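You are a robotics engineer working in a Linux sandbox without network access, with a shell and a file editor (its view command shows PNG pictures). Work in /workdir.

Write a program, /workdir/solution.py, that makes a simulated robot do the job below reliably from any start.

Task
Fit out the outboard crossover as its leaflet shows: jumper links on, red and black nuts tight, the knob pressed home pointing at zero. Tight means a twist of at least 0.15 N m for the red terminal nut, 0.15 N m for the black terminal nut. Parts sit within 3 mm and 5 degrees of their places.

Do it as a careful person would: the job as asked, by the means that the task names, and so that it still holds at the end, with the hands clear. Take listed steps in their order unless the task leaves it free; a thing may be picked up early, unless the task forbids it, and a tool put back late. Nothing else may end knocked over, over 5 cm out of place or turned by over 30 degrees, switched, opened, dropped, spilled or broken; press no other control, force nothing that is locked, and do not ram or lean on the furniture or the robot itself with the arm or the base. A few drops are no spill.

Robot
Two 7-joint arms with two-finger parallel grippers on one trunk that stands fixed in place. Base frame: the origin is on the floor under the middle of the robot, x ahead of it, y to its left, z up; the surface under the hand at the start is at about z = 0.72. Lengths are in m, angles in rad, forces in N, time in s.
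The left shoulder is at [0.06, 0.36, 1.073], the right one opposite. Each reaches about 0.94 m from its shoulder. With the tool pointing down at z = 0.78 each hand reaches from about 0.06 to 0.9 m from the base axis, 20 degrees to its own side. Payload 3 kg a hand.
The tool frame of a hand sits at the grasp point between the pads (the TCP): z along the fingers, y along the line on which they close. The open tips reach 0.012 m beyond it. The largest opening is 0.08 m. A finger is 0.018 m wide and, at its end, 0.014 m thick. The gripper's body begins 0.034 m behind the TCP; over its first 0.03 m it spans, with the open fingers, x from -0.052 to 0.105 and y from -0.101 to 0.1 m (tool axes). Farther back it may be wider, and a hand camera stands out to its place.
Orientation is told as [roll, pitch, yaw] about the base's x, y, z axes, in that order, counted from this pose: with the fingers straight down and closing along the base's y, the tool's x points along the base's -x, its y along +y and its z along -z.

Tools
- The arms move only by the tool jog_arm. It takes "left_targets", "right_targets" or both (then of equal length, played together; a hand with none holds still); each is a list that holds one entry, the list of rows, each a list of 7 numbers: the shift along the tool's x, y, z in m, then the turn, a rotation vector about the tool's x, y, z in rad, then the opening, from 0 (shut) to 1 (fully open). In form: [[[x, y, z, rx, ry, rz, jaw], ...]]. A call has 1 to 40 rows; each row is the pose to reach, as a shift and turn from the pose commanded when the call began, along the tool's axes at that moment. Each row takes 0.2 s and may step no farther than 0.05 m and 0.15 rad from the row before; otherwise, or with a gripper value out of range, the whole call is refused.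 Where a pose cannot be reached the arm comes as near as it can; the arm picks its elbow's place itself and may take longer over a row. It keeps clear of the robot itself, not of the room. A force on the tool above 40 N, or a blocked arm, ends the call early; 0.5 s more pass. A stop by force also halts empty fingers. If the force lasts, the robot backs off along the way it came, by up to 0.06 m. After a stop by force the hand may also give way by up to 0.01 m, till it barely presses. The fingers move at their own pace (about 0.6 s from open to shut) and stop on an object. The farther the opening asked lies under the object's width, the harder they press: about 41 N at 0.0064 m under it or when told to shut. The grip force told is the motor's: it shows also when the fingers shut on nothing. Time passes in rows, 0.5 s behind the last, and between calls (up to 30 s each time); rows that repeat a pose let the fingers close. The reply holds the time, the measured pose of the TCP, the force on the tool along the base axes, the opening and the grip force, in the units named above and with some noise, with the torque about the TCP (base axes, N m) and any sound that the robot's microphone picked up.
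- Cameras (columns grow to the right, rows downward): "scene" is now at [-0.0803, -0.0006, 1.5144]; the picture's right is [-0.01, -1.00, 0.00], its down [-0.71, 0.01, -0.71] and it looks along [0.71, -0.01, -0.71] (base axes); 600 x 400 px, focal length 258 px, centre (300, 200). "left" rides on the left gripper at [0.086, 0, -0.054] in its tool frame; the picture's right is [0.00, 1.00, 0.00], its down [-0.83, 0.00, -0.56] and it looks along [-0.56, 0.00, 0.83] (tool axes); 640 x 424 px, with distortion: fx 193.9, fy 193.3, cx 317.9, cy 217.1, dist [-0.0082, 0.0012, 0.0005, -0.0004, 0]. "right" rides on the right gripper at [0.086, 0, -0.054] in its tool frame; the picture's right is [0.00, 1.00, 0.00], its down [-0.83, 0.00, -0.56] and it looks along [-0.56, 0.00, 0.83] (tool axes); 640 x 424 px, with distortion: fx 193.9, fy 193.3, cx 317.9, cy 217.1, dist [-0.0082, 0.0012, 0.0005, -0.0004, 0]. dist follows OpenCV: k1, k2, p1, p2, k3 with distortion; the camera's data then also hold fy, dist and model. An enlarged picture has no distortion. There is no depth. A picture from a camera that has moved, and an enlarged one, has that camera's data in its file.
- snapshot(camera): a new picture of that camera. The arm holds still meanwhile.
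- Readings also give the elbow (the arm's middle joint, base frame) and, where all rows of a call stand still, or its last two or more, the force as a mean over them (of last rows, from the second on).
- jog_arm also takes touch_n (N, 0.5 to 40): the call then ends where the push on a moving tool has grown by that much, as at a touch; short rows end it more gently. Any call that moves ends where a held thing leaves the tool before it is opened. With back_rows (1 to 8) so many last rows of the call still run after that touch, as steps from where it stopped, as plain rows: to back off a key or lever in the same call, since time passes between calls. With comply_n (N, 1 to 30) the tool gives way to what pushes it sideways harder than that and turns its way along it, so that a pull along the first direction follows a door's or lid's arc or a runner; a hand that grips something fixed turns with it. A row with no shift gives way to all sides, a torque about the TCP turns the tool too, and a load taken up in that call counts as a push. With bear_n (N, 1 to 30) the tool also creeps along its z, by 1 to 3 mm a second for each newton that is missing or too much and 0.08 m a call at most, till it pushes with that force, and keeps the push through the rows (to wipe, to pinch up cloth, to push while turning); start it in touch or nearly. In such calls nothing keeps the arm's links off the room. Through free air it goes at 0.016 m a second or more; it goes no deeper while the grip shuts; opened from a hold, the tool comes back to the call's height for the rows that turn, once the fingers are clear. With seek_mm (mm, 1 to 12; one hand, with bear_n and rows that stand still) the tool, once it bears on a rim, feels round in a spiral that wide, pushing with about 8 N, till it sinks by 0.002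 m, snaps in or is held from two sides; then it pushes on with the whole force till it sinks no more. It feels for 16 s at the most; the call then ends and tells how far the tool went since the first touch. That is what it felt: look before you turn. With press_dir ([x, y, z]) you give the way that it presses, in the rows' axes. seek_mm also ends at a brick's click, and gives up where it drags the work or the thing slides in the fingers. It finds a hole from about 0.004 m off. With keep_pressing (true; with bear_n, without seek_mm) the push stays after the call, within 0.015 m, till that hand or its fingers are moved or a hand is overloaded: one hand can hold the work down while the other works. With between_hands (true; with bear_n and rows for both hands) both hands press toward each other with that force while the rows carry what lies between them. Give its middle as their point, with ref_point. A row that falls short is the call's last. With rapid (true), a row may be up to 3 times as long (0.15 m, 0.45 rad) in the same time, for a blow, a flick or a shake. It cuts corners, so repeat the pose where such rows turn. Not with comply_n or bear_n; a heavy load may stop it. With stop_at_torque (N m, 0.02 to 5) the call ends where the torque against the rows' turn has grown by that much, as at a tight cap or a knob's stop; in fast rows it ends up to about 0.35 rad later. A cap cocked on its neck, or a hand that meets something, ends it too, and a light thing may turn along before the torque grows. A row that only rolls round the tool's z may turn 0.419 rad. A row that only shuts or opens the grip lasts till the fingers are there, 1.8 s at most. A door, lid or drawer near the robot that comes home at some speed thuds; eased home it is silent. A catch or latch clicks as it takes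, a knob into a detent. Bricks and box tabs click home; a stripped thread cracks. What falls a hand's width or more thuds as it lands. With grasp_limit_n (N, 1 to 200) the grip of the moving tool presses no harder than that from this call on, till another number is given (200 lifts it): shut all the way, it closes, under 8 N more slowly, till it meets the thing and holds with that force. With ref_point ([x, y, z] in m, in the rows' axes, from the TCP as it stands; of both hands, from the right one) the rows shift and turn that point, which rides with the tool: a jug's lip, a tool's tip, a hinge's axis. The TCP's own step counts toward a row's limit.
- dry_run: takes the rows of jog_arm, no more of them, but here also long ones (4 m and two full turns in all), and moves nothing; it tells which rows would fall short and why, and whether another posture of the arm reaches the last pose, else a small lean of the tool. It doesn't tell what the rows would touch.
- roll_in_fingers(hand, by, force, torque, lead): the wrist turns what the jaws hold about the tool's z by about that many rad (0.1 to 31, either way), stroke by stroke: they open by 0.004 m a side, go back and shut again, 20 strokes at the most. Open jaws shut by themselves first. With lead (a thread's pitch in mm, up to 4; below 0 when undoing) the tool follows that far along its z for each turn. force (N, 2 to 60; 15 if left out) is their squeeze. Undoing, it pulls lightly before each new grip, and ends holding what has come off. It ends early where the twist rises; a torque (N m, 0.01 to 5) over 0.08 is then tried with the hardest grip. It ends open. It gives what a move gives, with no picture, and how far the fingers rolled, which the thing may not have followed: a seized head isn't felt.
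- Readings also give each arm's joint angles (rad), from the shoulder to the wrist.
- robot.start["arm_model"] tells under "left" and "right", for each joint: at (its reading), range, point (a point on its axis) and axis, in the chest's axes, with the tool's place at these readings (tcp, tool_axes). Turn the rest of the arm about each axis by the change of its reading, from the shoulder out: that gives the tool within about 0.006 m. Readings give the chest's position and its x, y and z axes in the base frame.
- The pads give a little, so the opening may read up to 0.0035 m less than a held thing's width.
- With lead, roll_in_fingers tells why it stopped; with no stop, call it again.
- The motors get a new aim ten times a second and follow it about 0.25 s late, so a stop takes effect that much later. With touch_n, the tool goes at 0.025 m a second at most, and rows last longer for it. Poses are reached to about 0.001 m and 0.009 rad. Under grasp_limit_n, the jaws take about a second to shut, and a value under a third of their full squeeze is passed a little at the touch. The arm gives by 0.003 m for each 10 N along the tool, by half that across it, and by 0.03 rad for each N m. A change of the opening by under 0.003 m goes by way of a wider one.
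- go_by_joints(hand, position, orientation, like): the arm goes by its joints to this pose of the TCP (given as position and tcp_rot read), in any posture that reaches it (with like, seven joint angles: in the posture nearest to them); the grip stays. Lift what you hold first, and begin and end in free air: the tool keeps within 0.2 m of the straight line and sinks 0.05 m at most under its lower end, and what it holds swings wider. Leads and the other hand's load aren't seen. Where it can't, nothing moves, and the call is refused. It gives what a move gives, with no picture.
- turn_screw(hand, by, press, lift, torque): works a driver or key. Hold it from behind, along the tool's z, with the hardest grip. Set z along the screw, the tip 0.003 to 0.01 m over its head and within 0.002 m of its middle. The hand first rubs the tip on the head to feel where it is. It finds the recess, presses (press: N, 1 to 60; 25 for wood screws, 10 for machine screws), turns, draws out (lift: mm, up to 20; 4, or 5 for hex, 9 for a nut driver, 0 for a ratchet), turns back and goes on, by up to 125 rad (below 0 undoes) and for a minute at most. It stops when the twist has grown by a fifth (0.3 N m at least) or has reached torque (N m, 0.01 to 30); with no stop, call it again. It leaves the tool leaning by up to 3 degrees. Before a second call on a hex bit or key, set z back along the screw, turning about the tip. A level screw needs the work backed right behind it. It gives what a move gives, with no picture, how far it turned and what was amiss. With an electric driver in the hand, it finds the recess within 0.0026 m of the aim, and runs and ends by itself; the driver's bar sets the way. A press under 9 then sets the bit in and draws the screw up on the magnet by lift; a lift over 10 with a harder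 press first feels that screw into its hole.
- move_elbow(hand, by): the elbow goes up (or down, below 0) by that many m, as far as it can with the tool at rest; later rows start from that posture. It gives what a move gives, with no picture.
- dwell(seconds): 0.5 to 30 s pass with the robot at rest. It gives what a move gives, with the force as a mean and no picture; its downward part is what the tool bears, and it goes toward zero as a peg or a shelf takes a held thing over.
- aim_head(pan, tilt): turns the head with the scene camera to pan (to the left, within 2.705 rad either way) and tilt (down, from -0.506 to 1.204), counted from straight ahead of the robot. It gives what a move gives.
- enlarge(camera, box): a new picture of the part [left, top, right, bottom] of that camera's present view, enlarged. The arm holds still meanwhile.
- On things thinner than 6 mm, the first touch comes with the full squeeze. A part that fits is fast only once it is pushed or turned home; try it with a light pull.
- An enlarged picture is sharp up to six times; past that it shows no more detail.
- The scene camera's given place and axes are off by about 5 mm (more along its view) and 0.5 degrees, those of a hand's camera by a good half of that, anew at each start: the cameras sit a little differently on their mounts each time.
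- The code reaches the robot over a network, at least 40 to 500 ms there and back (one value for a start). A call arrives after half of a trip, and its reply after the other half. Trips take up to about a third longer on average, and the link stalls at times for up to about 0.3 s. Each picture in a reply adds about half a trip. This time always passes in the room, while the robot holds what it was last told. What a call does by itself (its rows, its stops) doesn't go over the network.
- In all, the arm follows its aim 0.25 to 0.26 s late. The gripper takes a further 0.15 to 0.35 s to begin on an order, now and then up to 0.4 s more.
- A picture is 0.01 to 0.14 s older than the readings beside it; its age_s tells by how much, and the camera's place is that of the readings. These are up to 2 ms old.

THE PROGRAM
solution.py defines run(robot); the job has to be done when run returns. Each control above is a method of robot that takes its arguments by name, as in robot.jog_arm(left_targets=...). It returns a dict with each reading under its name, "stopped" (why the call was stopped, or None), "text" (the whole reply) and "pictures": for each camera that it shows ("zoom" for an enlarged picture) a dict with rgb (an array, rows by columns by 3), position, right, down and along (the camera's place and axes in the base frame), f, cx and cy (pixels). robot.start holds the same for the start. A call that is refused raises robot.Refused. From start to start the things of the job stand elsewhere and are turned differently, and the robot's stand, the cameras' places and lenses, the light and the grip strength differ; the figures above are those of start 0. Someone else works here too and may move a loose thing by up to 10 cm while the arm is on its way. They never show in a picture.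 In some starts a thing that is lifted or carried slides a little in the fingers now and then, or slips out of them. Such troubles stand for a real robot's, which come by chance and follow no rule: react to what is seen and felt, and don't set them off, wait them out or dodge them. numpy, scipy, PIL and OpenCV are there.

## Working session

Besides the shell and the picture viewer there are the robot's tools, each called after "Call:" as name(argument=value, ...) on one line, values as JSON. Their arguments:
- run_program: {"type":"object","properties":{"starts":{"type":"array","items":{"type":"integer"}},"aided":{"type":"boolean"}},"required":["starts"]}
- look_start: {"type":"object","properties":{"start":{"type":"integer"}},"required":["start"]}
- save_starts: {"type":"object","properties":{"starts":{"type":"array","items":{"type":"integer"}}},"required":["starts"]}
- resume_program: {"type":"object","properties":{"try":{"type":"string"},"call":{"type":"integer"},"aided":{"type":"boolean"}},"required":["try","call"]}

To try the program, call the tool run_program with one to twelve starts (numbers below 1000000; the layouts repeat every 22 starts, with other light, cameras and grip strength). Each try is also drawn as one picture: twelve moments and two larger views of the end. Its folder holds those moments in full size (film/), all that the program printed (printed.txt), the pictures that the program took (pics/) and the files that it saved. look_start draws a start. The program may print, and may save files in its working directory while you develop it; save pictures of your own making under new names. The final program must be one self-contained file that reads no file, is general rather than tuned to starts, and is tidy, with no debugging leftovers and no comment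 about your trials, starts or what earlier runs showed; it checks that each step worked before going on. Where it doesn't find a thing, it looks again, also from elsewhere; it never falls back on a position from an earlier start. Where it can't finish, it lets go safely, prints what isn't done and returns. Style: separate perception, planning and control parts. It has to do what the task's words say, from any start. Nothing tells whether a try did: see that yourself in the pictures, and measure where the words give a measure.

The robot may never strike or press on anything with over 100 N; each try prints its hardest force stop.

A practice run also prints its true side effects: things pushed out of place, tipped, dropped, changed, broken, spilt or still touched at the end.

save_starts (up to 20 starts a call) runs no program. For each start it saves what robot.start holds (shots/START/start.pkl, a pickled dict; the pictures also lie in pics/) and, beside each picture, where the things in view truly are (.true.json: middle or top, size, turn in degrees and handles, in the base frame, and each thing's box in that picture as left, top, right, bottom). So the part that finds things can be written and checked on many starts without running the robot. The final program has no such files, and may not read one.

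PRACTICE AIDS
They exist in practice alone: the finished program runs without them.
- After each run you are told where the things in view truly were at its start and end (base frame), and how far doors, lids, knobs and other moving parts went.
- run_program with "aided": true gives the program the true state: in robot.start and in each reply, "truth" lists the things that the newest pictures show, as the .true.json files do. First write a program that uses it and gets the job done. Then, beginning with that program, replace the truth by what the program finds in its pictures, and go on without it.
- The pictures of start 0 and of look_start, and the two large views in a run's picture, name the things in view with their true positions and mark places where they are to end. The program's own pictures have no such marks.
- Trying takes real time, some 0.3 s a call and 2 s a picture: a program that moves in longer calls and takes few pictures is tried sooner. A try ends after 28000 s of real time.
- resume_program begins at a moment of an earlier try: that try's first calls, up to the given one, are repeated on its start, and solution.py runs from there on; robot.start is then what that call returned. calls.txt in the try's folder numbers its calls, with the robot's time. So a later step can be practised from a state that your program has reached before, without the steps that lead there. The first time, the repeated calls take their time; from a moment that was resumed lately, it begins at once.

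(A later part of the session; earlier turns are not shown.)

Call:
run_program(starts=[10,14])

```text
start 10: the program ran to its end; ended at 699 s after 406 calls; force stops 0; side effects: none; picture: runs/013_start10/film.png
truly, at the start (base frame, m): outboard crossover middle [0.586, -0.204, 0.759], turned -125.0 degrees; jumper link middle [0.512, 0.074, 0.728], turned -11.0 degrees; jumper link middle [0.485, -0.004, 0.728], turned -151.0 degrees; red terminal nut middle [0.717, -0.286, 0.73], turned -25.0 degrees; red terminal nut middle [0.788, -0.154, 0.73], turned 25.0 degrees; black terminal nut middle [0.741, -0.113, 0.73], turned -64.0 degrees; black terminal nut middle [0.803, -0.357, 0.73], turned -94.0 degrees; treble knob middle [0.465, -0.107, 0.729], turned -110.0 degrees; leaflet middle [0.804, 0.038, 0.853], turned -43.0 degrees
truly, at the end (base frame, m): outboard crossover middle [0.586, -0.205, 0.759], turned -125.0 degrees; jumper link middle [0.589, -0.199, 0.792], turned 55.0 degrees; jumper link middle [0.625, -0.148, 0.792], turned -125.0 degrees; red terminal nut middle [0.601, -0.132, 0.796], turned -41.0 degrees; red terminal nut middle [0.649, -0.166, 0.796], turned 58.0 degrees; black terminal nut middle [0.565, -0.183, 0.796], turned -58.0 degrees; black terminal nut middle [0.613, -0.216, 0.796], turned -16.0 degrees; treble knob middle [0.548, -0.252, 0.791], turned -125.0 degrees
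[406] All parts are fitted.

start 14: the program ran to its end; ended at 755 s after 459 calls; force stops 0; side effects: none; picture: runs/013_start14/film.png
truly, at the start (base frame, m): outboard crossover middle [0.739, 0.008, 0.759], turned 158.0 degrees; jumper link middle [0.661, 0.174, 0.728], turned -166.0 degrees; jumper link middle [0.811, 0.235, 0.728], turned 175.0 degrees; red terminal nut middle [0.815, -0.129, 0.73], turned 81.0 degrees; red terminal nut middle [0.912, -0.205, 0.73], turned -1.0 degrees; black terminal nut middle [0.764, -0.161, 0.73], turned -163.0 degrees; black terminal nut middle [0.653, -0.202, 0.73], turned -55.0 degrees; treble knob middle [0.576, 0.21, 0.729], turned -130.0 degrees; grille peg middle [0.63, -0.457, 0.755], turned -90.0 degrees; grille peg middle [0.63, -0.499, 0.755], turned -90.0 degrees; grille peg middle [0.63, -0.541, 0.755], turned -90.0 degrees; peg block middle [0.63, -0.52, 0.73], turned -90.0 degrees; grille peg middle [0.63, -0.583, 0.755], turned -90.0 degrees
truly, at the end (base frame, m): outboard crossover middle [0.696, 0.026, 0.759], turned 158.0 degrees; jumper link middle [0.701, 0.024, 0.792], turned 157.0 degrees; jumper link middle [0.759, 0.001, 0.792], turned 157.0 degrees; red terminal nut middle [0.77, 0.027, 0.796], turned 61.0 degrees; red terminal nut middle [0.748, -0.027, 0.796], turned 73.0 degrees; black terminal nut middle [0.713, 0.051, 0.796], turned -113.0 degrees; black terminal nut middle [0.691, -0.003, 0.796], turned 21.0 degrees; treble knob middle [0.642, 0.053, 0.791], turned 157.0 degrees
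[27] Trying again: the fingers stopped at 0 mm instead of 66 mm.
[144] Trying again: the red nut slipped out of the fingers.
[459] All parts are fitted.
```

```bash
cd /workdir; sed 's/  */ /g; s/\[ /[/g' runs/013_start10/log.txt | cut -c1-200 | sed -n '1,135p'; tail -1 runs/013_start10/log.txt
```

```text
> survey [] call 0 real 0
 1 t3 l n11 p[379.3 329.6 1129.4] y-0.00 l0.000 gap80.1 g0 F[0.2, -0.6, 0.0] T0.0 
 2 t4 r n3 p[380. -330.6 1130.1] y-0.00 l-0.002 gap80.2 g0 F[0.2, -0.5, 0.3] T-0.03 
> read_scene [] call 7 real 4
 fit box picS s0.38 n231 [593.1 -204.8 778. ] yaw 55.4 tilt 0.0
 fit box picS s0.73 n446 [593.4 -204.4 778. ] yaw -124.6 tilt 0.0
 = read_scene box [593.4 -204.4 778. ] yaw -124.6 tilt 0.0 leaflet [755.4 -34.4 720. ] yaw 48.0 tilt 0.0 brass[0.522 0.073] brass[0.494 -0.001] red[0.797 -0.152] red[0.727 -0.286] black[0.814 -0.359] 
 = plan_action left jumper link shift None at [0.494 -0.0009 0.7365] y-1.05 l0 w0.016
> calibrate ['left'] call 7 real 7
 8 t13 l n20 p[552.7 -160.2 918.1] y-2.31 l0.003 gap80.1 g0 F[0.3, 1.3, -0.3] T0.0 
 11 t18 l n14 p[600.5 -212.1 898.2] y-0.82 l0.003 gap80.1 g0 F[0.4, -0.3, 0.6] T-0.05 
 14 t23 l n14 p[551.8 -160.6 888.3] y0.69 l-0.002 gap80.1 g0 F[0.4, 0.7, 0.2] T0.0 
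 fit box pic13 s0.23 n139 [583.8 -201.7 778. ] yaw 54.4 tilt 0.0
 fit box pic13 s0.35 n215 [584.5 -204.9 778. ] yaw -125.5 tilt 0.0
 fit box pic10 s0.78 n1402 [585.7 -204.1 778. ] yaw -124.7 tilt 0.0
> read_scene [] call 16 real 15
 fit box picS s0.39 n235 [585.4 -204.5 778. ] yaw 55.4 tilt 0.0
 fit box picS s0.74 n447 [585.7 -204.1 778. ] yaw -124.6 tilt 0.0
 = read_scene box [585.7 -204.1 778. ] yaw -124.6 tilt 0.0 leaflet [747.7 -34.1 720. ] yaw 48.0 tilt 0.0 brass[0.514 0.074] brass[0.486 -0.001] red[0.789 -0.152] red[0.719 -0.286] black[0.806 -0.359] 
 = calibrate [0.6 3. -6.2] yaw -0.2 tilt 0.2
 = plan_action left jumper link shift None at [0.4863 -0.0007 0.7365] y-1.05 l0 w0.016
> examine ['left', 'jumper link'] call 16 real 18
 17 t31 l n16 p[486.7 -1. 838. ] y-1.04 l0.002 gap80.1 g0 F[0.8, 1.0, 0.1] T0.01 
 fit link pic19 s0.90 n237 [484.9 -3.9 720. ] yaw -151.1 tilt 0.0
 = plan_action left jumper link shift None at [0.4849 -0.0039 0.7365] y-1.07 l0 w0.016
> pick_up ['left', 'jumper link'] call 19 real 22
 20 t34 l n4 p[485.5 -4.1 767.2] y-1.07 l0.000 gap32.6 g0 F[-0.3, 0.0, 0.3] T-0.03 
 21 t35 l n2 p[484.1 -3.7 766. ] y-1.07 l0.000 gap32.6 g0 F[0.7, 0.3, 0.1] T0.02 
 22 t36 l n2 p[485.3 -4. 766.9] y-1.07 l0.000 gap32.6 g0 F[-0.2, -0.7, 0.0] T-0.01 
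 23 t39 l n9 {'touch_n': 5.0} p[484.8 -3.5 736.4] y-1.07 l-0.005 gap32.6 g0 F[-0.7, -0.4, 0.6] T0.02 
 24 t40 l n1 {'grasp_limit_n': 200} p[484.6 -3.7 735.5] y-1.07 l-0.005 gap15.8 g30 F[-0.3, 0.4, -0.1] T0.0 
> put_on ['left', 'the link on the red posts'] call 24 real 25
> aim ['left', 'the link on the red posts'] call 24 real 25
 25 t44 l n16 p[624.6 -148.4 826.5] y-0.61 l0.005 gap15.8 g29 F[0.0, -0.3, 0.3] T0.02 
 fit box pic27 s0.90 n342 [585.3 -204. 778. ] yaw -124.8 tilt 0.0
 fit link pic29 s0.73 n103 [625.5 -148.9 810. ] yaw -124.8 tilt 0.5
 = measure_held [-1.3 0. 16.4] yaw -90.0 tilt 0.2 from [0. 0. 16.5] yaw -90.0 tilt 0.0
 30 t48 l n3 p[623.3 -147.5 818.9] y-0.61 l-0.003 gap15.8 g29 F[0.3, 0.3, 0.4] T0.01 
 31 t49 l n2 p[622.2 -147.2 817.5] y-0.61 l-0.001 gap15.8 g29 F[-0.3, 0.2, -0.3] T0.01 
 32 t50 l n2 p[623.7 -147.3 818.5] y-0.60 l-0.000 gap15.8 g29 F[0.5, -0.6, 0.6] T-0.02 
 33 t52 l n2 p[623.1 -147.2 818.3] y-0.60 l0.005 gap15.8 g30 F[0.5, -0.2, -1.2] T0.0 
 34 t55 l n12 {'touch_n': 5.0} p[623.6 -147.3 799.4] y-0.61 l0.000 gap15.8 g28 F[-0.6, 0.6, 0.9] T0.01 stopped in row 12 (left hand): the force on the tool changed by as much as was asked; the command
> make_fast ['left', 'the link on the red posts'] call 34 real 35
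 35 t56 l n1 p[623.6 -147.3 799.3] y-0.61 l0.000 gap25.4 g0 F[0.1, -0.4, -0.1] T-0.02 
 36 t58 l n4 p[623.3 -147.3 838.4] y-0.61 l-0.000 gap25.4 g0 F[0.3, 0.3, 0.6] T-0.02 
> inspect ['left', 'the link on the red posts'] call 36 real 36
 37 t59 l n3 p[624.4 -148.6 847.7] y-0.61 l0.003 gap25.4 g0 F[0.6, -0.5, 0.2] T0.0 
 fit box pic39 s0.88 n374 [585.4 -204.1 778. ] yaw -124.8 tilt 0.0
 fit link pic41 s0.79 n152 [624.5 -148. 783.5] yaw -124.7 tilt 0.8
 = measure_on_site [-68.4 0.1 5.5] yaw 0.0 tilt 0.8
PRINT Done: the link on the red posts.
 = plan_action left jumper link shift None at [0.5144 0.0737 0.7365] y-1.79 l0 w0.016
> examine ['left', 'jumper link'] call 41 real 39
 42 t65 l n12 p[514.2 73.9 837.7] y-1.79 l-0.001 gap25.4 g0 F[-0.3, 0.0, -0.3] T-0.01 
 fit link pic44 s0.90 n247 [512.1 73.7 720. ] yaw 168.9 tilt 0.0
 = plan_action left jumper link shift None at [0.5121 0.0737 0.7365] y-1.76 l0 w0.016
> pick_up ['left', 'jumper link'] call 44 real 41
 45 t68 l n4 p[511.9 73. 765.9] y-1.77 l-0.002 gap31.6 g0 F[0.4, 0.3, 0.0] T-0.03 
 46 t70 l n2 p[513. 73.8 767.2] y-1.77 l-0.002 gap31.6 g0 F[0.0, 0.7, 0.8] T-0.04 
 47 t71 l n2 p[512. 74.1 765.8] y-1.77 l0.007 gap31.6 g0 F[0.2, 0.6, -0.4] T0.01 
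 48 t72 l n2 p[512.1 73.9 767. ] y-1.76 l-0.002 gap31.6 g0 F[-0.4, 0.0, -0.4] T-0.01 
 49 t74 l n9 {'touch_n': 5.0} p[511.5 74.7 736.6] y-1.76 l-0.001 gap31.6 g0 F[0.1, -1.3, -0.1] T-0.02 
 50 t75 l n2 p[512.5 73.4 736.6] y-1.76 l-0.002 gap31.6 g0 F[-0.8, -0.3, 0.6] T-0.01 
 51 t76 l n1 {'grasp_limit_n': 200} p[512.5 73.4 736.5] y-1.76 l-0.002 gap15.5 g29 F[0.0, -0.9, 0.0] T0.01 
> put_on ['left', 'the link on the black posts'] call 51 real 45
> aim ['left', 'the link on the black posts'] call 51 real 45
 52 t81 l n19 p[588.8 -200.3 826.2] y-0.61 l-0.005 gap15.5 g29 F[-0.9, -0.5, -1.1] T-0.02 
 fit box pic54 s0.84 n282 [585.4 -204.2 778. ] yaw -124.7 tilt 0.0
 fit link pic56 s0.72 n114 [589.1 -200.6 809.9] yaw -125.0 tilt 0.4
 = measure_held [-0.3 0. 17.1] yaw -90.0 tilt 0.0 from [0. 0. 16.5] yaw -90.0 tilt 0.0
 57 t85 l n3 p[588.6 -198.4 818.6] y-0.60 l0.004 gap15.5 g28 F[0.9, -0.3, 0.4] T0.01 
 58 t86 l n2 p[588.3 -199.2 818.5] y-0.61 l0.003 gap15.5 g29 F[-0.5, 0.1, -0.2] T0.0 
 59 t88 l n2 p[589.2 -199.3 818.6] y-0.60 l-0.005 gap15.5 g29 F[-0.4, 0.2, 0.5] T0.02 
 60 t88 l n2 p[588.1 -199.1 818.4] y-0.60 l0.004 gap15.5 g29 F[0.2, -0.6, -0.6] T-0.02 
 61 t90 l n2 p[589.2 -199.4 819.6] y-0.61 l0.004 gap15.5 g29 F[-0.1, -0.9, -0.8] T0.01 
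 62 t93 l n12 {'touch_n': 5.0} p[588.6 -199.2 800.2] y-0.61 l0.002 gap15.5 g29 F[-0.6, 0.6, 2.1] T0.01 
> make_fast ['left', 'the link on the black posts'] call 62 real 56
 63 t94 l n1 p[588.4 -198.7 798.5] y-0.61 l0.002 gap25.7 g0 F[-0.8, 0.4, 0.6] T0.01 
 64 t96 l n4 p[589.2 -198.2 838.1] y-0.61 l0.002 gap25.7 g0 F[0.1, -0.6, 0.3] T-0.03 
> inspect ['left', 'the link on the black posts'] call 64 real 57
 65 t97 l n3 p[588.2 -199.4 848. ] y-0.61 l0.002 gap25.7 g0 F[0.1, 0.1, -0.7] T-0.01 
 fit box pic67 s0.80 n300 [585.6 -204.1 778. ] yaw -124.7 tilt 0.0
 fit link pic69 s0.81 n158 [589.1 -199.1 782.9] yaw -124.7 tilt 0.5
 = measure_on_site [-6.1 -0. 4.9] yaw -0.1 tilt 0.5
PRINT Done: the link on the black posts.
 = plan_action right red nut shift None at [0.7191 -0.2861 0.743 ] y1.94 l0 w0.0233
 70 t104 l n18 p[380.2 331.5 1126.5] y-0.00 l0.000 gap25.7 g0 F[0.0, 0.7, 0.4] T0.01 
> calibrate ['right'] call 70 real 61
 71 t107 r n12 p[528.2 -221.9 918.4] y-1.21 l-0.003 gap80.2 g0 F[0.5, -0.5, 0.1] T-0.02 
 74 t112 r n14 p[613.5 -195. 896.5] y0.29 l0.009 gap80.2 g0 F[1.1, -0.5, -0.3] T0.02 
 77 t117 r n14 p[528.9 -221.2 887.8] y1.79 l-0.003 gap80.2 g0 F[-0.2, -0.1, 0.0] T0.01 
 fit box pic76 s0.54 n225 [584.8 -201.6 778. ] yaw 55.5 tilt 0.0
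 fit box pic76 s0.82 n365 [584.9 -201.6 778. ] yaw -124.5 tilt 0.0
 fit box pic73 s0.86 n1129 [585.7 -204.3 778. ] yaw -124.6 tilt 0.0
 = calibrate [-3. -0.2 -0.2] yaw -0.1 tilt 0.1
 = plan_action right red nut shift None at [0.7191 -0.2861 0.743 ] y1.94 l0 w0.0233
> examine ['right', 'red nut'] call 79 real 68
 80 t121 r n8 p[719.6 -286.3 839.5] y1.94 l0.002 gap80.2 g0 F[-0.4, -0.9, 0.9] T-0.03 
 fit nut pic82 s0.87 n105 [717.7 -286.2 720. ] yaw 28.9 tilt 0.0
 = plan_action right red nut shift None at [0.7895 -0.1519 0.743 ] y0.80 l0 w0.0233
> examine ['right', 'red nut'] call 82 real 69
 83 t126 r n11 p[789.6 -152. 837.7] y0.80 l0.000 gap80.2 g0 F[-0.2, 0.0, 0.3] T0.05 
 fit nut pic85 s0.95 n115 [787.9 -153.5 720. ] yaw 124.9 tilt 0.0
 = plan_action right red nut shift None at [0.7879 -0.1535 0.743 ] y0.80 l0 w0.0233
> pick_up ['right', 'red nut'] call 85 real 72
 86 t129 r n4 p[787.5 -154.2 773.1] y0.80 l-0.002 gap38.9 g0 F[-0.8, -0.8, 0.2] T0.01 
 87 t130 r n2 p[787.9 -153.1 773.5] y0.80 l-0.002 gap38.9 g0 F[-0.3, 0.6, -0.9] T0.03 
 88 t133 r n9 {'touch_n': 5.0} p[787.6 -153.9 741.7] y0.80 l0.007 gap38.9 g0 F[0.2, -0.1, 0.0] T0.0 
 89 t134 r n2 p[788. -152.8 743. ] y0.80 l0.000 gap38.9 g0 F[-0.7, 0.6, 0.0] T0.01 
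 90 t135 r n1 {'grasp_limit_n': 200} p[787.9 -152.8 742.9] y0.80 l0.000 gap23.1 g29 F[-0.5, -0.8, 1.3] T0.01 
> put_on ['right', 'the red HIGH nut'] call 90 real 74
> aim ['right', 'the red HIGH nut'] call 90 real 74
 91 t138 r n13 p[647.9 -164.5 833.9] y1.68 l-0.002 gap23.1 g29 F[-0.3, 0.9, 0.2] T0.0 
 fit box pic93 s0.91 n263 [585.7 -204.6 778. ] yaw -124.6 tilt 0.0
 fit nut pic95 s0.99 n103 [647.9 -165.3 810.7] yaw 175.3 tilt 0.3
 = measure_held [0.9 -0. 23.1] yaw 100.9 tilt 0.2 from [0. 0. 23.] yaw 100.9 tilt 0.0
 96 t142 r n3 p[648.3 -164.3 825.2] y1.68 l0.002 gap23.1 g29 F[-0.1, 0.4, 0.0] T0.04 
 97 t144 r n2 p[648.4 -164.2 825.2] y1.68 l-0.002 gap23.1 g29 F[0.7, 0.3, -0.2] T0.01 
 98 t145 r n2 p[648.6 -163.4 824.2] y1.68 l-0.002 gap23.1 g29 F[0.2, 0.9, 0.5] T0.04 
 99 t146 r n2 p[648.5 -164.2 825.1] y1.69 l0.002 gap23.1 g29 F[0.5, 1.3, -0.4] T0.04 
 100 t147 r n2 p[648.2 -164.1 824.7] y1.68 l-0.002 gap23.1 g29 F[0.5, 1.3, -0.1] T0.01 
 101 t149 r n11 {'touch_n': 5.0} p[648.3 -164.3 816.1] y1.68 l0.002 gap22.7 g29 F[0.9, -0.3, 0.6] T0.01 stopped in row 6 (right hand): the force on the tool changed by as much as was asked; the comman
> make_fast ['right', 'the red HIGH nut'] call 101 real 83
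> screw_on ['right', 'the red HIGH nut'] call 101 real 83
 102 t151 r n8 {'stop_at_torque': 0.1} p[648.4 -165.6 815.7] y-1.50 l0.004 gap23.1 g29 F[2.1, -3.5, -0.8] T-0.01 
 103 t153 r n1 p[647.6 -164.4 815.8] y-1.50 l0.004 gap32.8 g0 F[-0.1, -0.4, -0.1] T0.01 
 104 t156 r n14 p[648.5 -165. 814.2] y3.71 l0.007 gap32.8 g0 F[1.4, -0.1, 0.3] T0.01 
 105 t158 r n1 {'grasp_limit_n': 14} p[648.4 -164.9 814.1] y3.71 l0.005 gap23.0 g13 F[0.3, 0.4, -0.3] T-0.01 
 106 t161 r n14 {'stop_at_torque': 0.1} p[648.2 -164.9 812.9] y-1.50 l-0.002 gap22.8 g14 F[0.0, 0.7, 0.0] T-0.01 
 107 t163 r n1 p[648.1 -165. 812.8] y-1.50 l-0.002 gap31.7 g0 F[-0.1, -1.0, 0.3] T0.01 
 108 t166 r n14 p[648.8 -165.7 814.2] y3.71 l0.003 gap31.7 g0 F[0.0, -0.6, 0.7] T0.03 
 109 t167 r n2 p[647.6 -164.1 813.8] y3.70 l-0.004 gap31.7 g0 F[-1.0, 0.2, 0.1] T-0.02 
 110 t168 r n2 p[648.5 -165.2 814. ] y3.71 l0.003 gap31.7 g0 F[0.9, 0.2, 0.2] T-0.01 
 111 t170 r n1 {'grasp_limit_n': 14} p[648.3 -165. 814.1] y3.71 l0.003 gap22.7 g14 F[-0.4, 0.8, -0.4] T-0.01 
 112 t173 r n13 {'stop_at_torque': 0.1} p[648.2 -165.1 812.9] y-1.50 l0.000 gap22.7 g14 F[-4.4, 0.0, -0.2] T-0.02 
real 447 {'pics': 48, 'calls': 406, 'time': 0}
```

View /workdir/runs/013_start14/film.png

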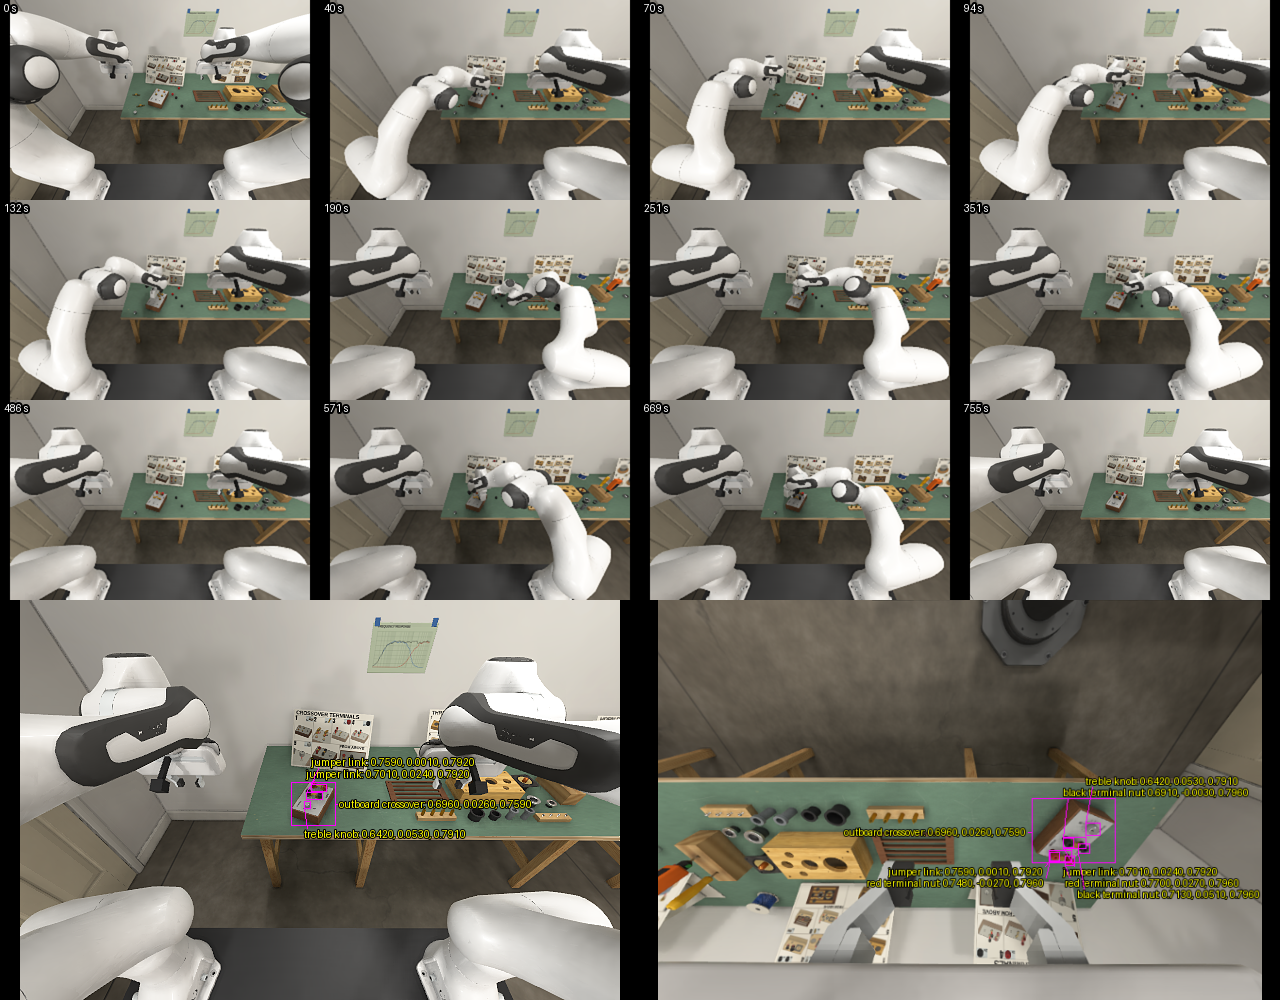

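```bash
cd /workdir; cat > dev/lg.sh <<'E'
#!/bin/bash
# lg.sh RUN FROM TO [width]: log lines between two call numbers
awk -v a=$2 -v b=$3 '{ if ($1 ~ /^[0-9]+$/) c=$1; if (c>=a && c<=b) print }' /workdir/runs/$1/log.txt | sed 's/  */ /g; s/\[ /[/g; s/stopped in row/STOP/; s/(right hand): //; s/(left hand): //; s/the force on the tool changed by as much as was asked.*/touch/; s/ real [0-9]*//; s/grasp_limit_n/gl/; s/stop_at_torque/sat/' | cut -c1-${4:-190}
E
chmod +x dev/lg.sh; dev/lg.sh 013_start10 132 160; echo; grep -A12 "> tighten" runs/013_start10/log.txt | grep -E "sat|stop_at" | cut -c1-220;  echo; dev/lg.sh 013_start10 385 406; echo; dev/lg.sh 013_start14 16 30; echo;  dev/lg.sh 013_start14 134 156
```

```text
 132 t219 r n13 p[648.1 -164.5 813.8] y3.71 l-0.004 gap32.7 g0 F[-0.1, 0.4, 0.7] T0.01 
 133 t220 r n1 {'gl': 14} p[648.4 -165. 814.3] y3.71 l-0.005 gap22.6 g13 F[0.4, 0.9, -0.4] T0.01 
 134 t223 r n14 {'sat': 0.1} p[647.8 -165.4 813.1] y0.38 l0.002 gap22.5 g13 F[0.0, -0.6, 0.0] T0.06 STOP 11 the torque grew by the amount asked; the commanded pose is now the measured one 
 135 t224 r n1 p[647.8 -165.4 813.1] y0.38 l0.002 gap32.7 g0 F[-0.3, 0.0, -0.3] T0.0 
> tighten ['right', 'the red HIGH nut'] call 135
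 136 t226 r n7 p[648.4 -164.2 815.2] y3.15 l-0.000 gap32.7 g0 F[0.0, 0.8, -0.4] T-0.03 
 137 t228 r n3 p[648.2 -165.2 805. ] y3.13 l-0.000 gap32.7 g0 F[-0.4, 0.1, 0.0] T-0.01 
 138 t229 r n2 p[648.2 -165.3 806.4] y3.14 l-0.000 gap32.7 g0 F[-0.9, -1.1, 0.2] T0.01 
 139 t230 r n1 {'gl': 200} p[648.2 -165.1 806.3] y3.14 l-0.000 gap22.8 g29 F[0.0, 0.9, 0.0] T-0.03 
 140 t234 r n35 {'sat': 0.28} p[648.5 -165.1 806.4] y2.85 l-0.000 gap22.7 g29 F[1.4, 1.3, -0.2] T0.0 STOP 9 the torque grew by the amount asked; the commanded pose is now the measured one 
 141 t236 r n1 p[648.5 -165.1 806.4] y2.86 l0.000 gap32.9 g0 F[-0.4, 0.7, -0.2] T-0.03 
 142 t237 r n3 p[648.5 -165. 814.1] y2.86 l0.000 gap32.9 g0 F[-0.7, 0.2, 0.3] T0.02 
 143 t238 r n1 p[648.5 -165. 814.2] y2.86 l0.000 gap43.0 g0 F[-0.1, -0.7, -0.1] T0.0 
 144 t240 r n3 p[648. -165.2 837.5] y2.86 l0.000 gap43.0 g0 F[-0.4, -0.6, 0.2] T0.02 
> inspect ['right', 'the red HIGH nut'] call 144
 145 t241 r n3 p[648. -165.4 848. ] y2.86 l0.000 gap43.0 g0 F[-0.6, 0.5, -0.5] T-0.02 
 fit box pic147 s0.89 n180 [586.3 -204.9 778. ] yaw -124.5 tilt 0.0
 fit nut pic149 s0.97 n121 [648.8 -165.2 785.7] yaw -124.5 tilt 0.2
 = measure_on_site [-68.1 29. 7.7] yaw 0.0 tilt 0.2
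PRINT Done: the red HIGH nut.
 = plan_action right red nut shift None at [0.7177 -0.2862 0.743 ] y2.21 l0 w0.0233
> examine ['right', 'red nut'] call 149
 150 t246 r n7 p[718.7 -285.7 839.1] y2.20 l-0.003 gap43.0 g0 F[-0.2, -1.2, -0.8] T0.0 
 fit nut pic152 s0.89 n108 [717.7 -286.5 720. ] yaw 38.6 tilt 0.0
 = plan_action right red nut shift None at [0.7177 -0.2865 0.743 ] y2.21 l0 w0.0233
> pick_up ['right', 'red nut'] call 152
 153 t249 r n4 p[717.1 -287.5 772.9] y2.21 l0.002 gap39.9 g0 F[0.5, 0.5, 0.5] T-0.02 
 154 t250 r n2 p[717.3 -286.3 772.8] y2.21 l0.002 gap39.9 g0 F[0.1, 0.3, 0.4] T-0.02 
 155 t253 r n9 {'touch_n': 5.0} p[718.6 -285.6 742.3] y2.20 l-0.002 gap39.9 g0 F[-0.8, 0.6, -0.4] T-0.01 
 156 t254 r n2 p[717.6 -286.9 742.8] y2.20 l-0.002 gap39.9 g0 F[0.8, 0.3, 0.2] T0.01 
 157 t255 r n1 {'gl': 200} p[717.7 -286.9 742.8] y2.20 l-0.002 gap23.2 g29 F[0.6, 0.4, 0.0] T0.0 
> put_on ['right', 'the red LOW nut'] call 157
> aim ['right', 'the red LOW nut'] call 157
 158 t259 r n14 p[600.6 -132.3 834.3] y2.24 l0.004 gap23.2 g29 F[0.6, -0.7, 0.0] T0.01 
 fit box pic160 s0.97 n234 [586.1 -204.7 778. ] yaw -124.6 tilt 0.0
 fit nut pic162 s1.00 n103 [600.4 -132.1 811.2] yaw 40.3 tilt 0.6
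 = measure_held [-0.4 -0.1 23.1] yaw -92.2 tilt 0.3 from [0. 0. 23.] yaw -92.2 tilt 0.0

  140 t234 r n35 {'stop_at_torque': 0.28} p[ 648.5 -165.1  806.4] y2.85 l-0.000 gap22.7 g29 F[1.4, 1.3, -0.2] T0.0 stopped in row 9 (right hand): the torque grew by the amount asked; the commanded pose is now the measure
  209 t361 r n35 {'stop_at_torque': 0.28} p[ 601.1 -132.3  806.3] y2.69 l-0.002 gap22.6 g29 F[1.0, 1.6, -0.5] T-0.07 stopped in row 14 (right hand): the torque grew by the amount asked; the commanded pose is now the meas
  285 t501 r n35 {'stop_at_torque': 0.28} p[ 613.8 -216.7  806.3] y2.57 l0.002 gap22.7 g29 F[-1.0, -0.9, 1.0] T-0.13 stopped in row 18 (right hand): the torque grew by the amount asked; the commanded pose is now the meas
  356 t634 r n35 {'stop_at_torque': 0.28} p[ 566.  -183.6  805.7] y2.40 l-0.005 gap22.9 g29 F[1.0, 1.4, 0.5] T-0.19 stopped in row 23 (right hand): the torque grew by the amount asked; the commanded pose is now the measu

 385 t673 r n11 {'touch_n': 5.0} p[548.1 -250.8 813.4] y-0.47 l-0.004 gap27.1 g29 F[-0.8, -0.9, -0.3] T0.0 STOP 5 touch
 386 t674 r n3 p[548. -250.7 825. ] y-0.47 l-0.004 gap27.1 g29 F[0.4, -0.4, 0.4] T0.0 
> aim ['right', 'the knob'] call 386
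 387 t676 r n4 p[547.3 -250.7 827.6] y-0.47 l0.003 gap27.1 g29 F[-0.2, -0.7, 0.0] T-0.01 
 fit box pic389 s0.95 n144 [585.6 -204.5 778. ] yaw -124.8 tilt 0.0
 fit knob pic391 s0.75 n73 [547.9 -251.1 806. ] yaw -124.7 tilt 0.0
 = measure_held [-0.8 -0.1 21.6] yaw -82.2 tilt 0.2 from [-0.8 -0.1 21.6] yaw -82.3 tilt 0.2
 392 t680 r n3 p[546.9 -251.4 818.9] y-0.47 l-0.003 gap27.1 g29 F[1.4, -0.4, -0.4] T0.03 
 393 t681 r n2 p[547.9 -251.7 818.7] y-0.47 l-0.003 gap27.1 g29 F[0.6, -0.5, -0.3] T0.01 
 394 t682 r n2 p[547.2 -250.5 818.7] y-0.47 l0.005 gap27.0 g29 F[0.2, -0.1, 0.1] T-0.01 
 395 t683 r n2 p[547.1 -250.4 818.7] y-0.47 l-0.004 gap27.0 g29 F[-0.1, -0.5, -0.9] T0.03 
 396 t684 r n2 p[547.5 -251.1 818.6] y-0.48 l0.002 gap27.0 g29 F[-0.8, -0.5, -0.1] T-0.02 
 397 t687 r n11 {'touch_n': 5.0} p[547.5 -251.1 802. ] y-0.48 l0.002 gap27.0 g29 F[0.3, 0.1, -1.2] T0.03 STOP 11 touch
> make_fast ['right', 'the knob'] call 397
 398 t688 r n10 {'touch_n': 12} p[547.5 -251.2 802. ] y-0.47 l0.000 gap27.0 g29 F[0.4, -0.6, 0.4] T0.05 STOP 4 touch
 399 t690 r n1 p[547.5 -251.2 802. ] y-0.47 l0.000 gap37.0 g0 F[-0.3, 0.6, -0.7] T0.02 
 400 t691 r n4 p[547.2 -251. 837.7] y-0.47 l0.000 gap37.0 g0 F[0.7, 1.1, 0.3] T-0.02 
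> inspect ['right', 'the knob'] call 400
 401 t693 r n3 p[548.5 -251.3 848. ] y-0.48 l0.000 gap37.0 g0 F[0.7, 0.8, -0.2] T0.01 
 fit box pic403 s0.91 n145 [585.6 -204.6 778. ] yaw -125.0 tilt 0.0
 fit knob pic405 s0.77 n98 [548. -251.5 781. ] yaw -125.0 tilt 0.1
 = measure_on_site [60. -4. 3.] yaw -0.6 tilt 0.1
PRINT Done: the knob.
> finish [] call 405
> recover [] call 405
 406 t699 r n11 p[380.6 -331. 1130.8] y-0.00 l0.002 gap37.0 g0 F[0.3, 1.5, -0.2] T0.02 
PRINT All parts are fitted.
real 447 {'pics': 48, 'calls': 406, 'time': 0}

 17 t28 l n14 p[739. 7.5 878.3] y-0.48 l0.005 gap80.0 g0 F[-0.3, -0.1, -0.2] T0.06 
 fit box pic19 s0.88 n534 [739. 8.2 778. ] yaw 158.5 tilt 0.0
 20 t31 l n4 p[734.8 11.7 831.3] y-0.38 l-0.002 gap80.0 g0 F[0.2, -0.6, -0.7] T0.0 
 21 t32 l n2 p[735.8 12.7 831. ] y-0.37 l-0.002 gap80.0 g0 F[1.0, 0.1, 0.4] T-0.02 
 22 t34 l n9 {'touch_n': 5.0} p[735.7 13.5 800.5] y-0.38 l-0.000 gap80.0 g0 F[0.8, -0.3, -0.6] T0.01 
 23 t35 l n2 p[735.2 12.1 801.7] y-0.38 l-0.002 gap80.0 g0 F[0.8, 0.0, 0.5] T-0.01 
 24 t36 l n2 p[735.3 13.3 800.5] y-0.38 l0.002 gap80.0 g0 F[0.6, 0.0, -0.1] T-0.01 
 25 t37 l n2 p[735.3 12.2 800.5] y-0.37 l-0.002 gap80.0 g0 F[-0.1, 0.1, -0.2] T-0.02 
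 26 t39 l n1 {'gl': 200} p[735.8 12.2 800.8] y-0.37 l-0.002 gap0.0 g27 F[-0.9, 0.0, 0.7] T0.03 
 27 t40 l n3 p[735.7 12.1 800.6] y-0.37 l-0.002 gap0.0 g27 F[0.0, -0.2, -0.3] T-0.03 
PRINT Trying again: the fingers stopped at 0 mm instead of 66 mm.
> recover [] call 27
 28 t41 l n1 p[735.7 12.1 800.6] y-0.37 l-0.002 gap10.0 g0 F[-0.1, -0.5, -0.5] T0.02 
 29 t42 l n2 p[734.9 11.8 838.1] y-0.37 l-0.002 gap10.0 g0 F[-0.8, -0.2, -0.3] T0.03 
> survey [] call 29
 30 t46 l n16 p[380.8 329.2 1130.8] y-0.00 l0.004 gap10.0 g0 F[0.4, -0.4, 0.1] T-0.02 
> read_scene [] call 35
 fit box picS s0.63 n386 [739.9 9. 778. ] yaw 158.9 tilt 0.0
 fit box picS s0.39 n239 [741.4 8.8 778. ] yaw -21.5 tilt 0.0
 = read_scene box [739.9 9. 778. ] yaw 158.9 tilt 0.0 leaflet [984.8 -37.7 720. ] yaw -10.0 tilt 0.0 brass[0.815 0.231] brass[0.667 0.173] red[0.91 -0.201] red[0.815 -0.127] black[0.766 -0.1
 = plan_action left None shift [-0.05 0.02 0. ] at [0.7456 0.0068 0.801 ] y-0.37 l0 w0.0658
> slide_box ['left', ''] call 35

 134 t191 r n4 {'touch_n': 3} p[817.9 -203.1 742.2] y3.33 l0.604 gap22.6 g39 F[-0.2, -0.2, 0.5] T-0.02 STOP 4 touch
 135 t192 r n1 p[818. -203.3 742.2] y3.33 l0.604 gap32.7 g0 F[0.3, -0.5, -0.9] T0.01 
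 136 t193 r n3 p[801.5 -206.9 766.7] y3.32 l0.606 gap32.7 g0 F[0.3, 0.1, 0.9] T-0.04 
 = plan_action right red nut shift None at [0.8218 -0.2043 0.743 ] y0.20 l0 w0.0233
> examine ['right', 'red nut'] call 136
 137 t199 r n27 p[817.3 -204.4 837.7] y0.82 l-0.002 gap32.7 g0 F[0.2, -0.5, 0.0] T0.0 
 138 t201 r n7 p[821.7 -204.7 838.4] y0.21 l0.004 gap32.7 g0 F[0.0, -0.2, 0.8] T0.0 
 fit nut pic140 s0.90 n109 [821.1 -202.7 720. ] yaw 102.0 tilt 0.0
 = plan_action right red nut shift None at [0.8211 -0.2027 0.743 ] y0.20 l0 w0.0233
> pick_up ['right', 'red nut'] call 140
 141 t204 r n4 p[821.2 -202.8 773.1] y0.21 l-0.005 gap39.6 g0 F[-0.2, 0.8, 0.2] T-0.03 
 142 t206 r n9 {'touch_n': 5.0} p[821.4 -202.8 743.5] y0.20 l0.004 gap39.6 g0 F[0.4, -1.1, -0.5] T0.0 
 143 t208 r n1 {'gl': 200} p[821.4 -202.8 743.4] y0.20 l0.004 gap22.6 g39 F[-0.7, 0.3, 0.5] T-0.01 
> put_on ['right', 'the red HIGH nut'] call 143
> aim ['right', 'the red HIGH nut'] call 143
 144 t210 r n18 p[787.3 -119.5 838.1] y0.90 l-0.004 gap0.2 g30 F[-0.2, 0.8, 0.4] T0.02 STOP 11 the held thing left the tool; the commanded pose is now the measured one 
PRINT Trying again: the red nut slipped out of the fingers.
> recover [] call 144
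> survey [] call 144
 145 t214 r n16 p[380.7 -330.5 1130.6] y-0.00 l0.002 gap0.2 g30 F[0.3, 0.7, -0.1] T0.0 
> read_scene [] call 150
 fit box picS s0.73 n319 [698.6 25.5 778. ] yaw 158.1 tilt 0.0
 fit box picS s0.54 n236 [699.2 25.3 778. ] yaw -22.1 tilt 0.0
 = read_scene box [698.6 25.5 778. ] yaw 158.1 tilt 0.0 leaflet [984.8 -37.7 720. ] yaw -10.0 tilt 0.0 red[0.815 -0.128] red[0.811 -0.178] black[0.767 -0.157] black[0.657 -0.2 ] grey[0.582 0
 = plan_action right red nut shift None at [0.8111 -0.1777 0.743 ] y0.50 l0 w0.0233
> examine ['right', 'red nut'] call 150
 151 t220 r n16 p[810.1 -179.3 838.5] y0.50 l0.003 gap0.2 g30 F[1.1, 0.6, 0.9] T-0.02 
 fit nut pic153 s0.88 n105 [811.3 -181.1 720. ] yaw 118.7 tilt 0.0
 = plan_action right red nut shift None at [0.8113 -0.1811 0.743 ] y0.23 l0 w0.0233
> pick_up ['right', 'red nut'] call 153
 154 t223 r n6 p[812.1 -180.7 772.4] y0.23 l0.000 gap38.9 g0 F[-0.7, -0.1, -1.1] T-0.01 
 155 t224 r n2 p[812.1 -180.6 772.4] y0.23 l0.000 gap38.9 g0 F[0.2, -0.3, 0.3] T-0.03 
 156 t225 r n2 p[810.9 -181.5 773.6] y0.24 l0.000 gap38.9 g0 F[-0.4, -0.2, 0.5] T0.01 
```

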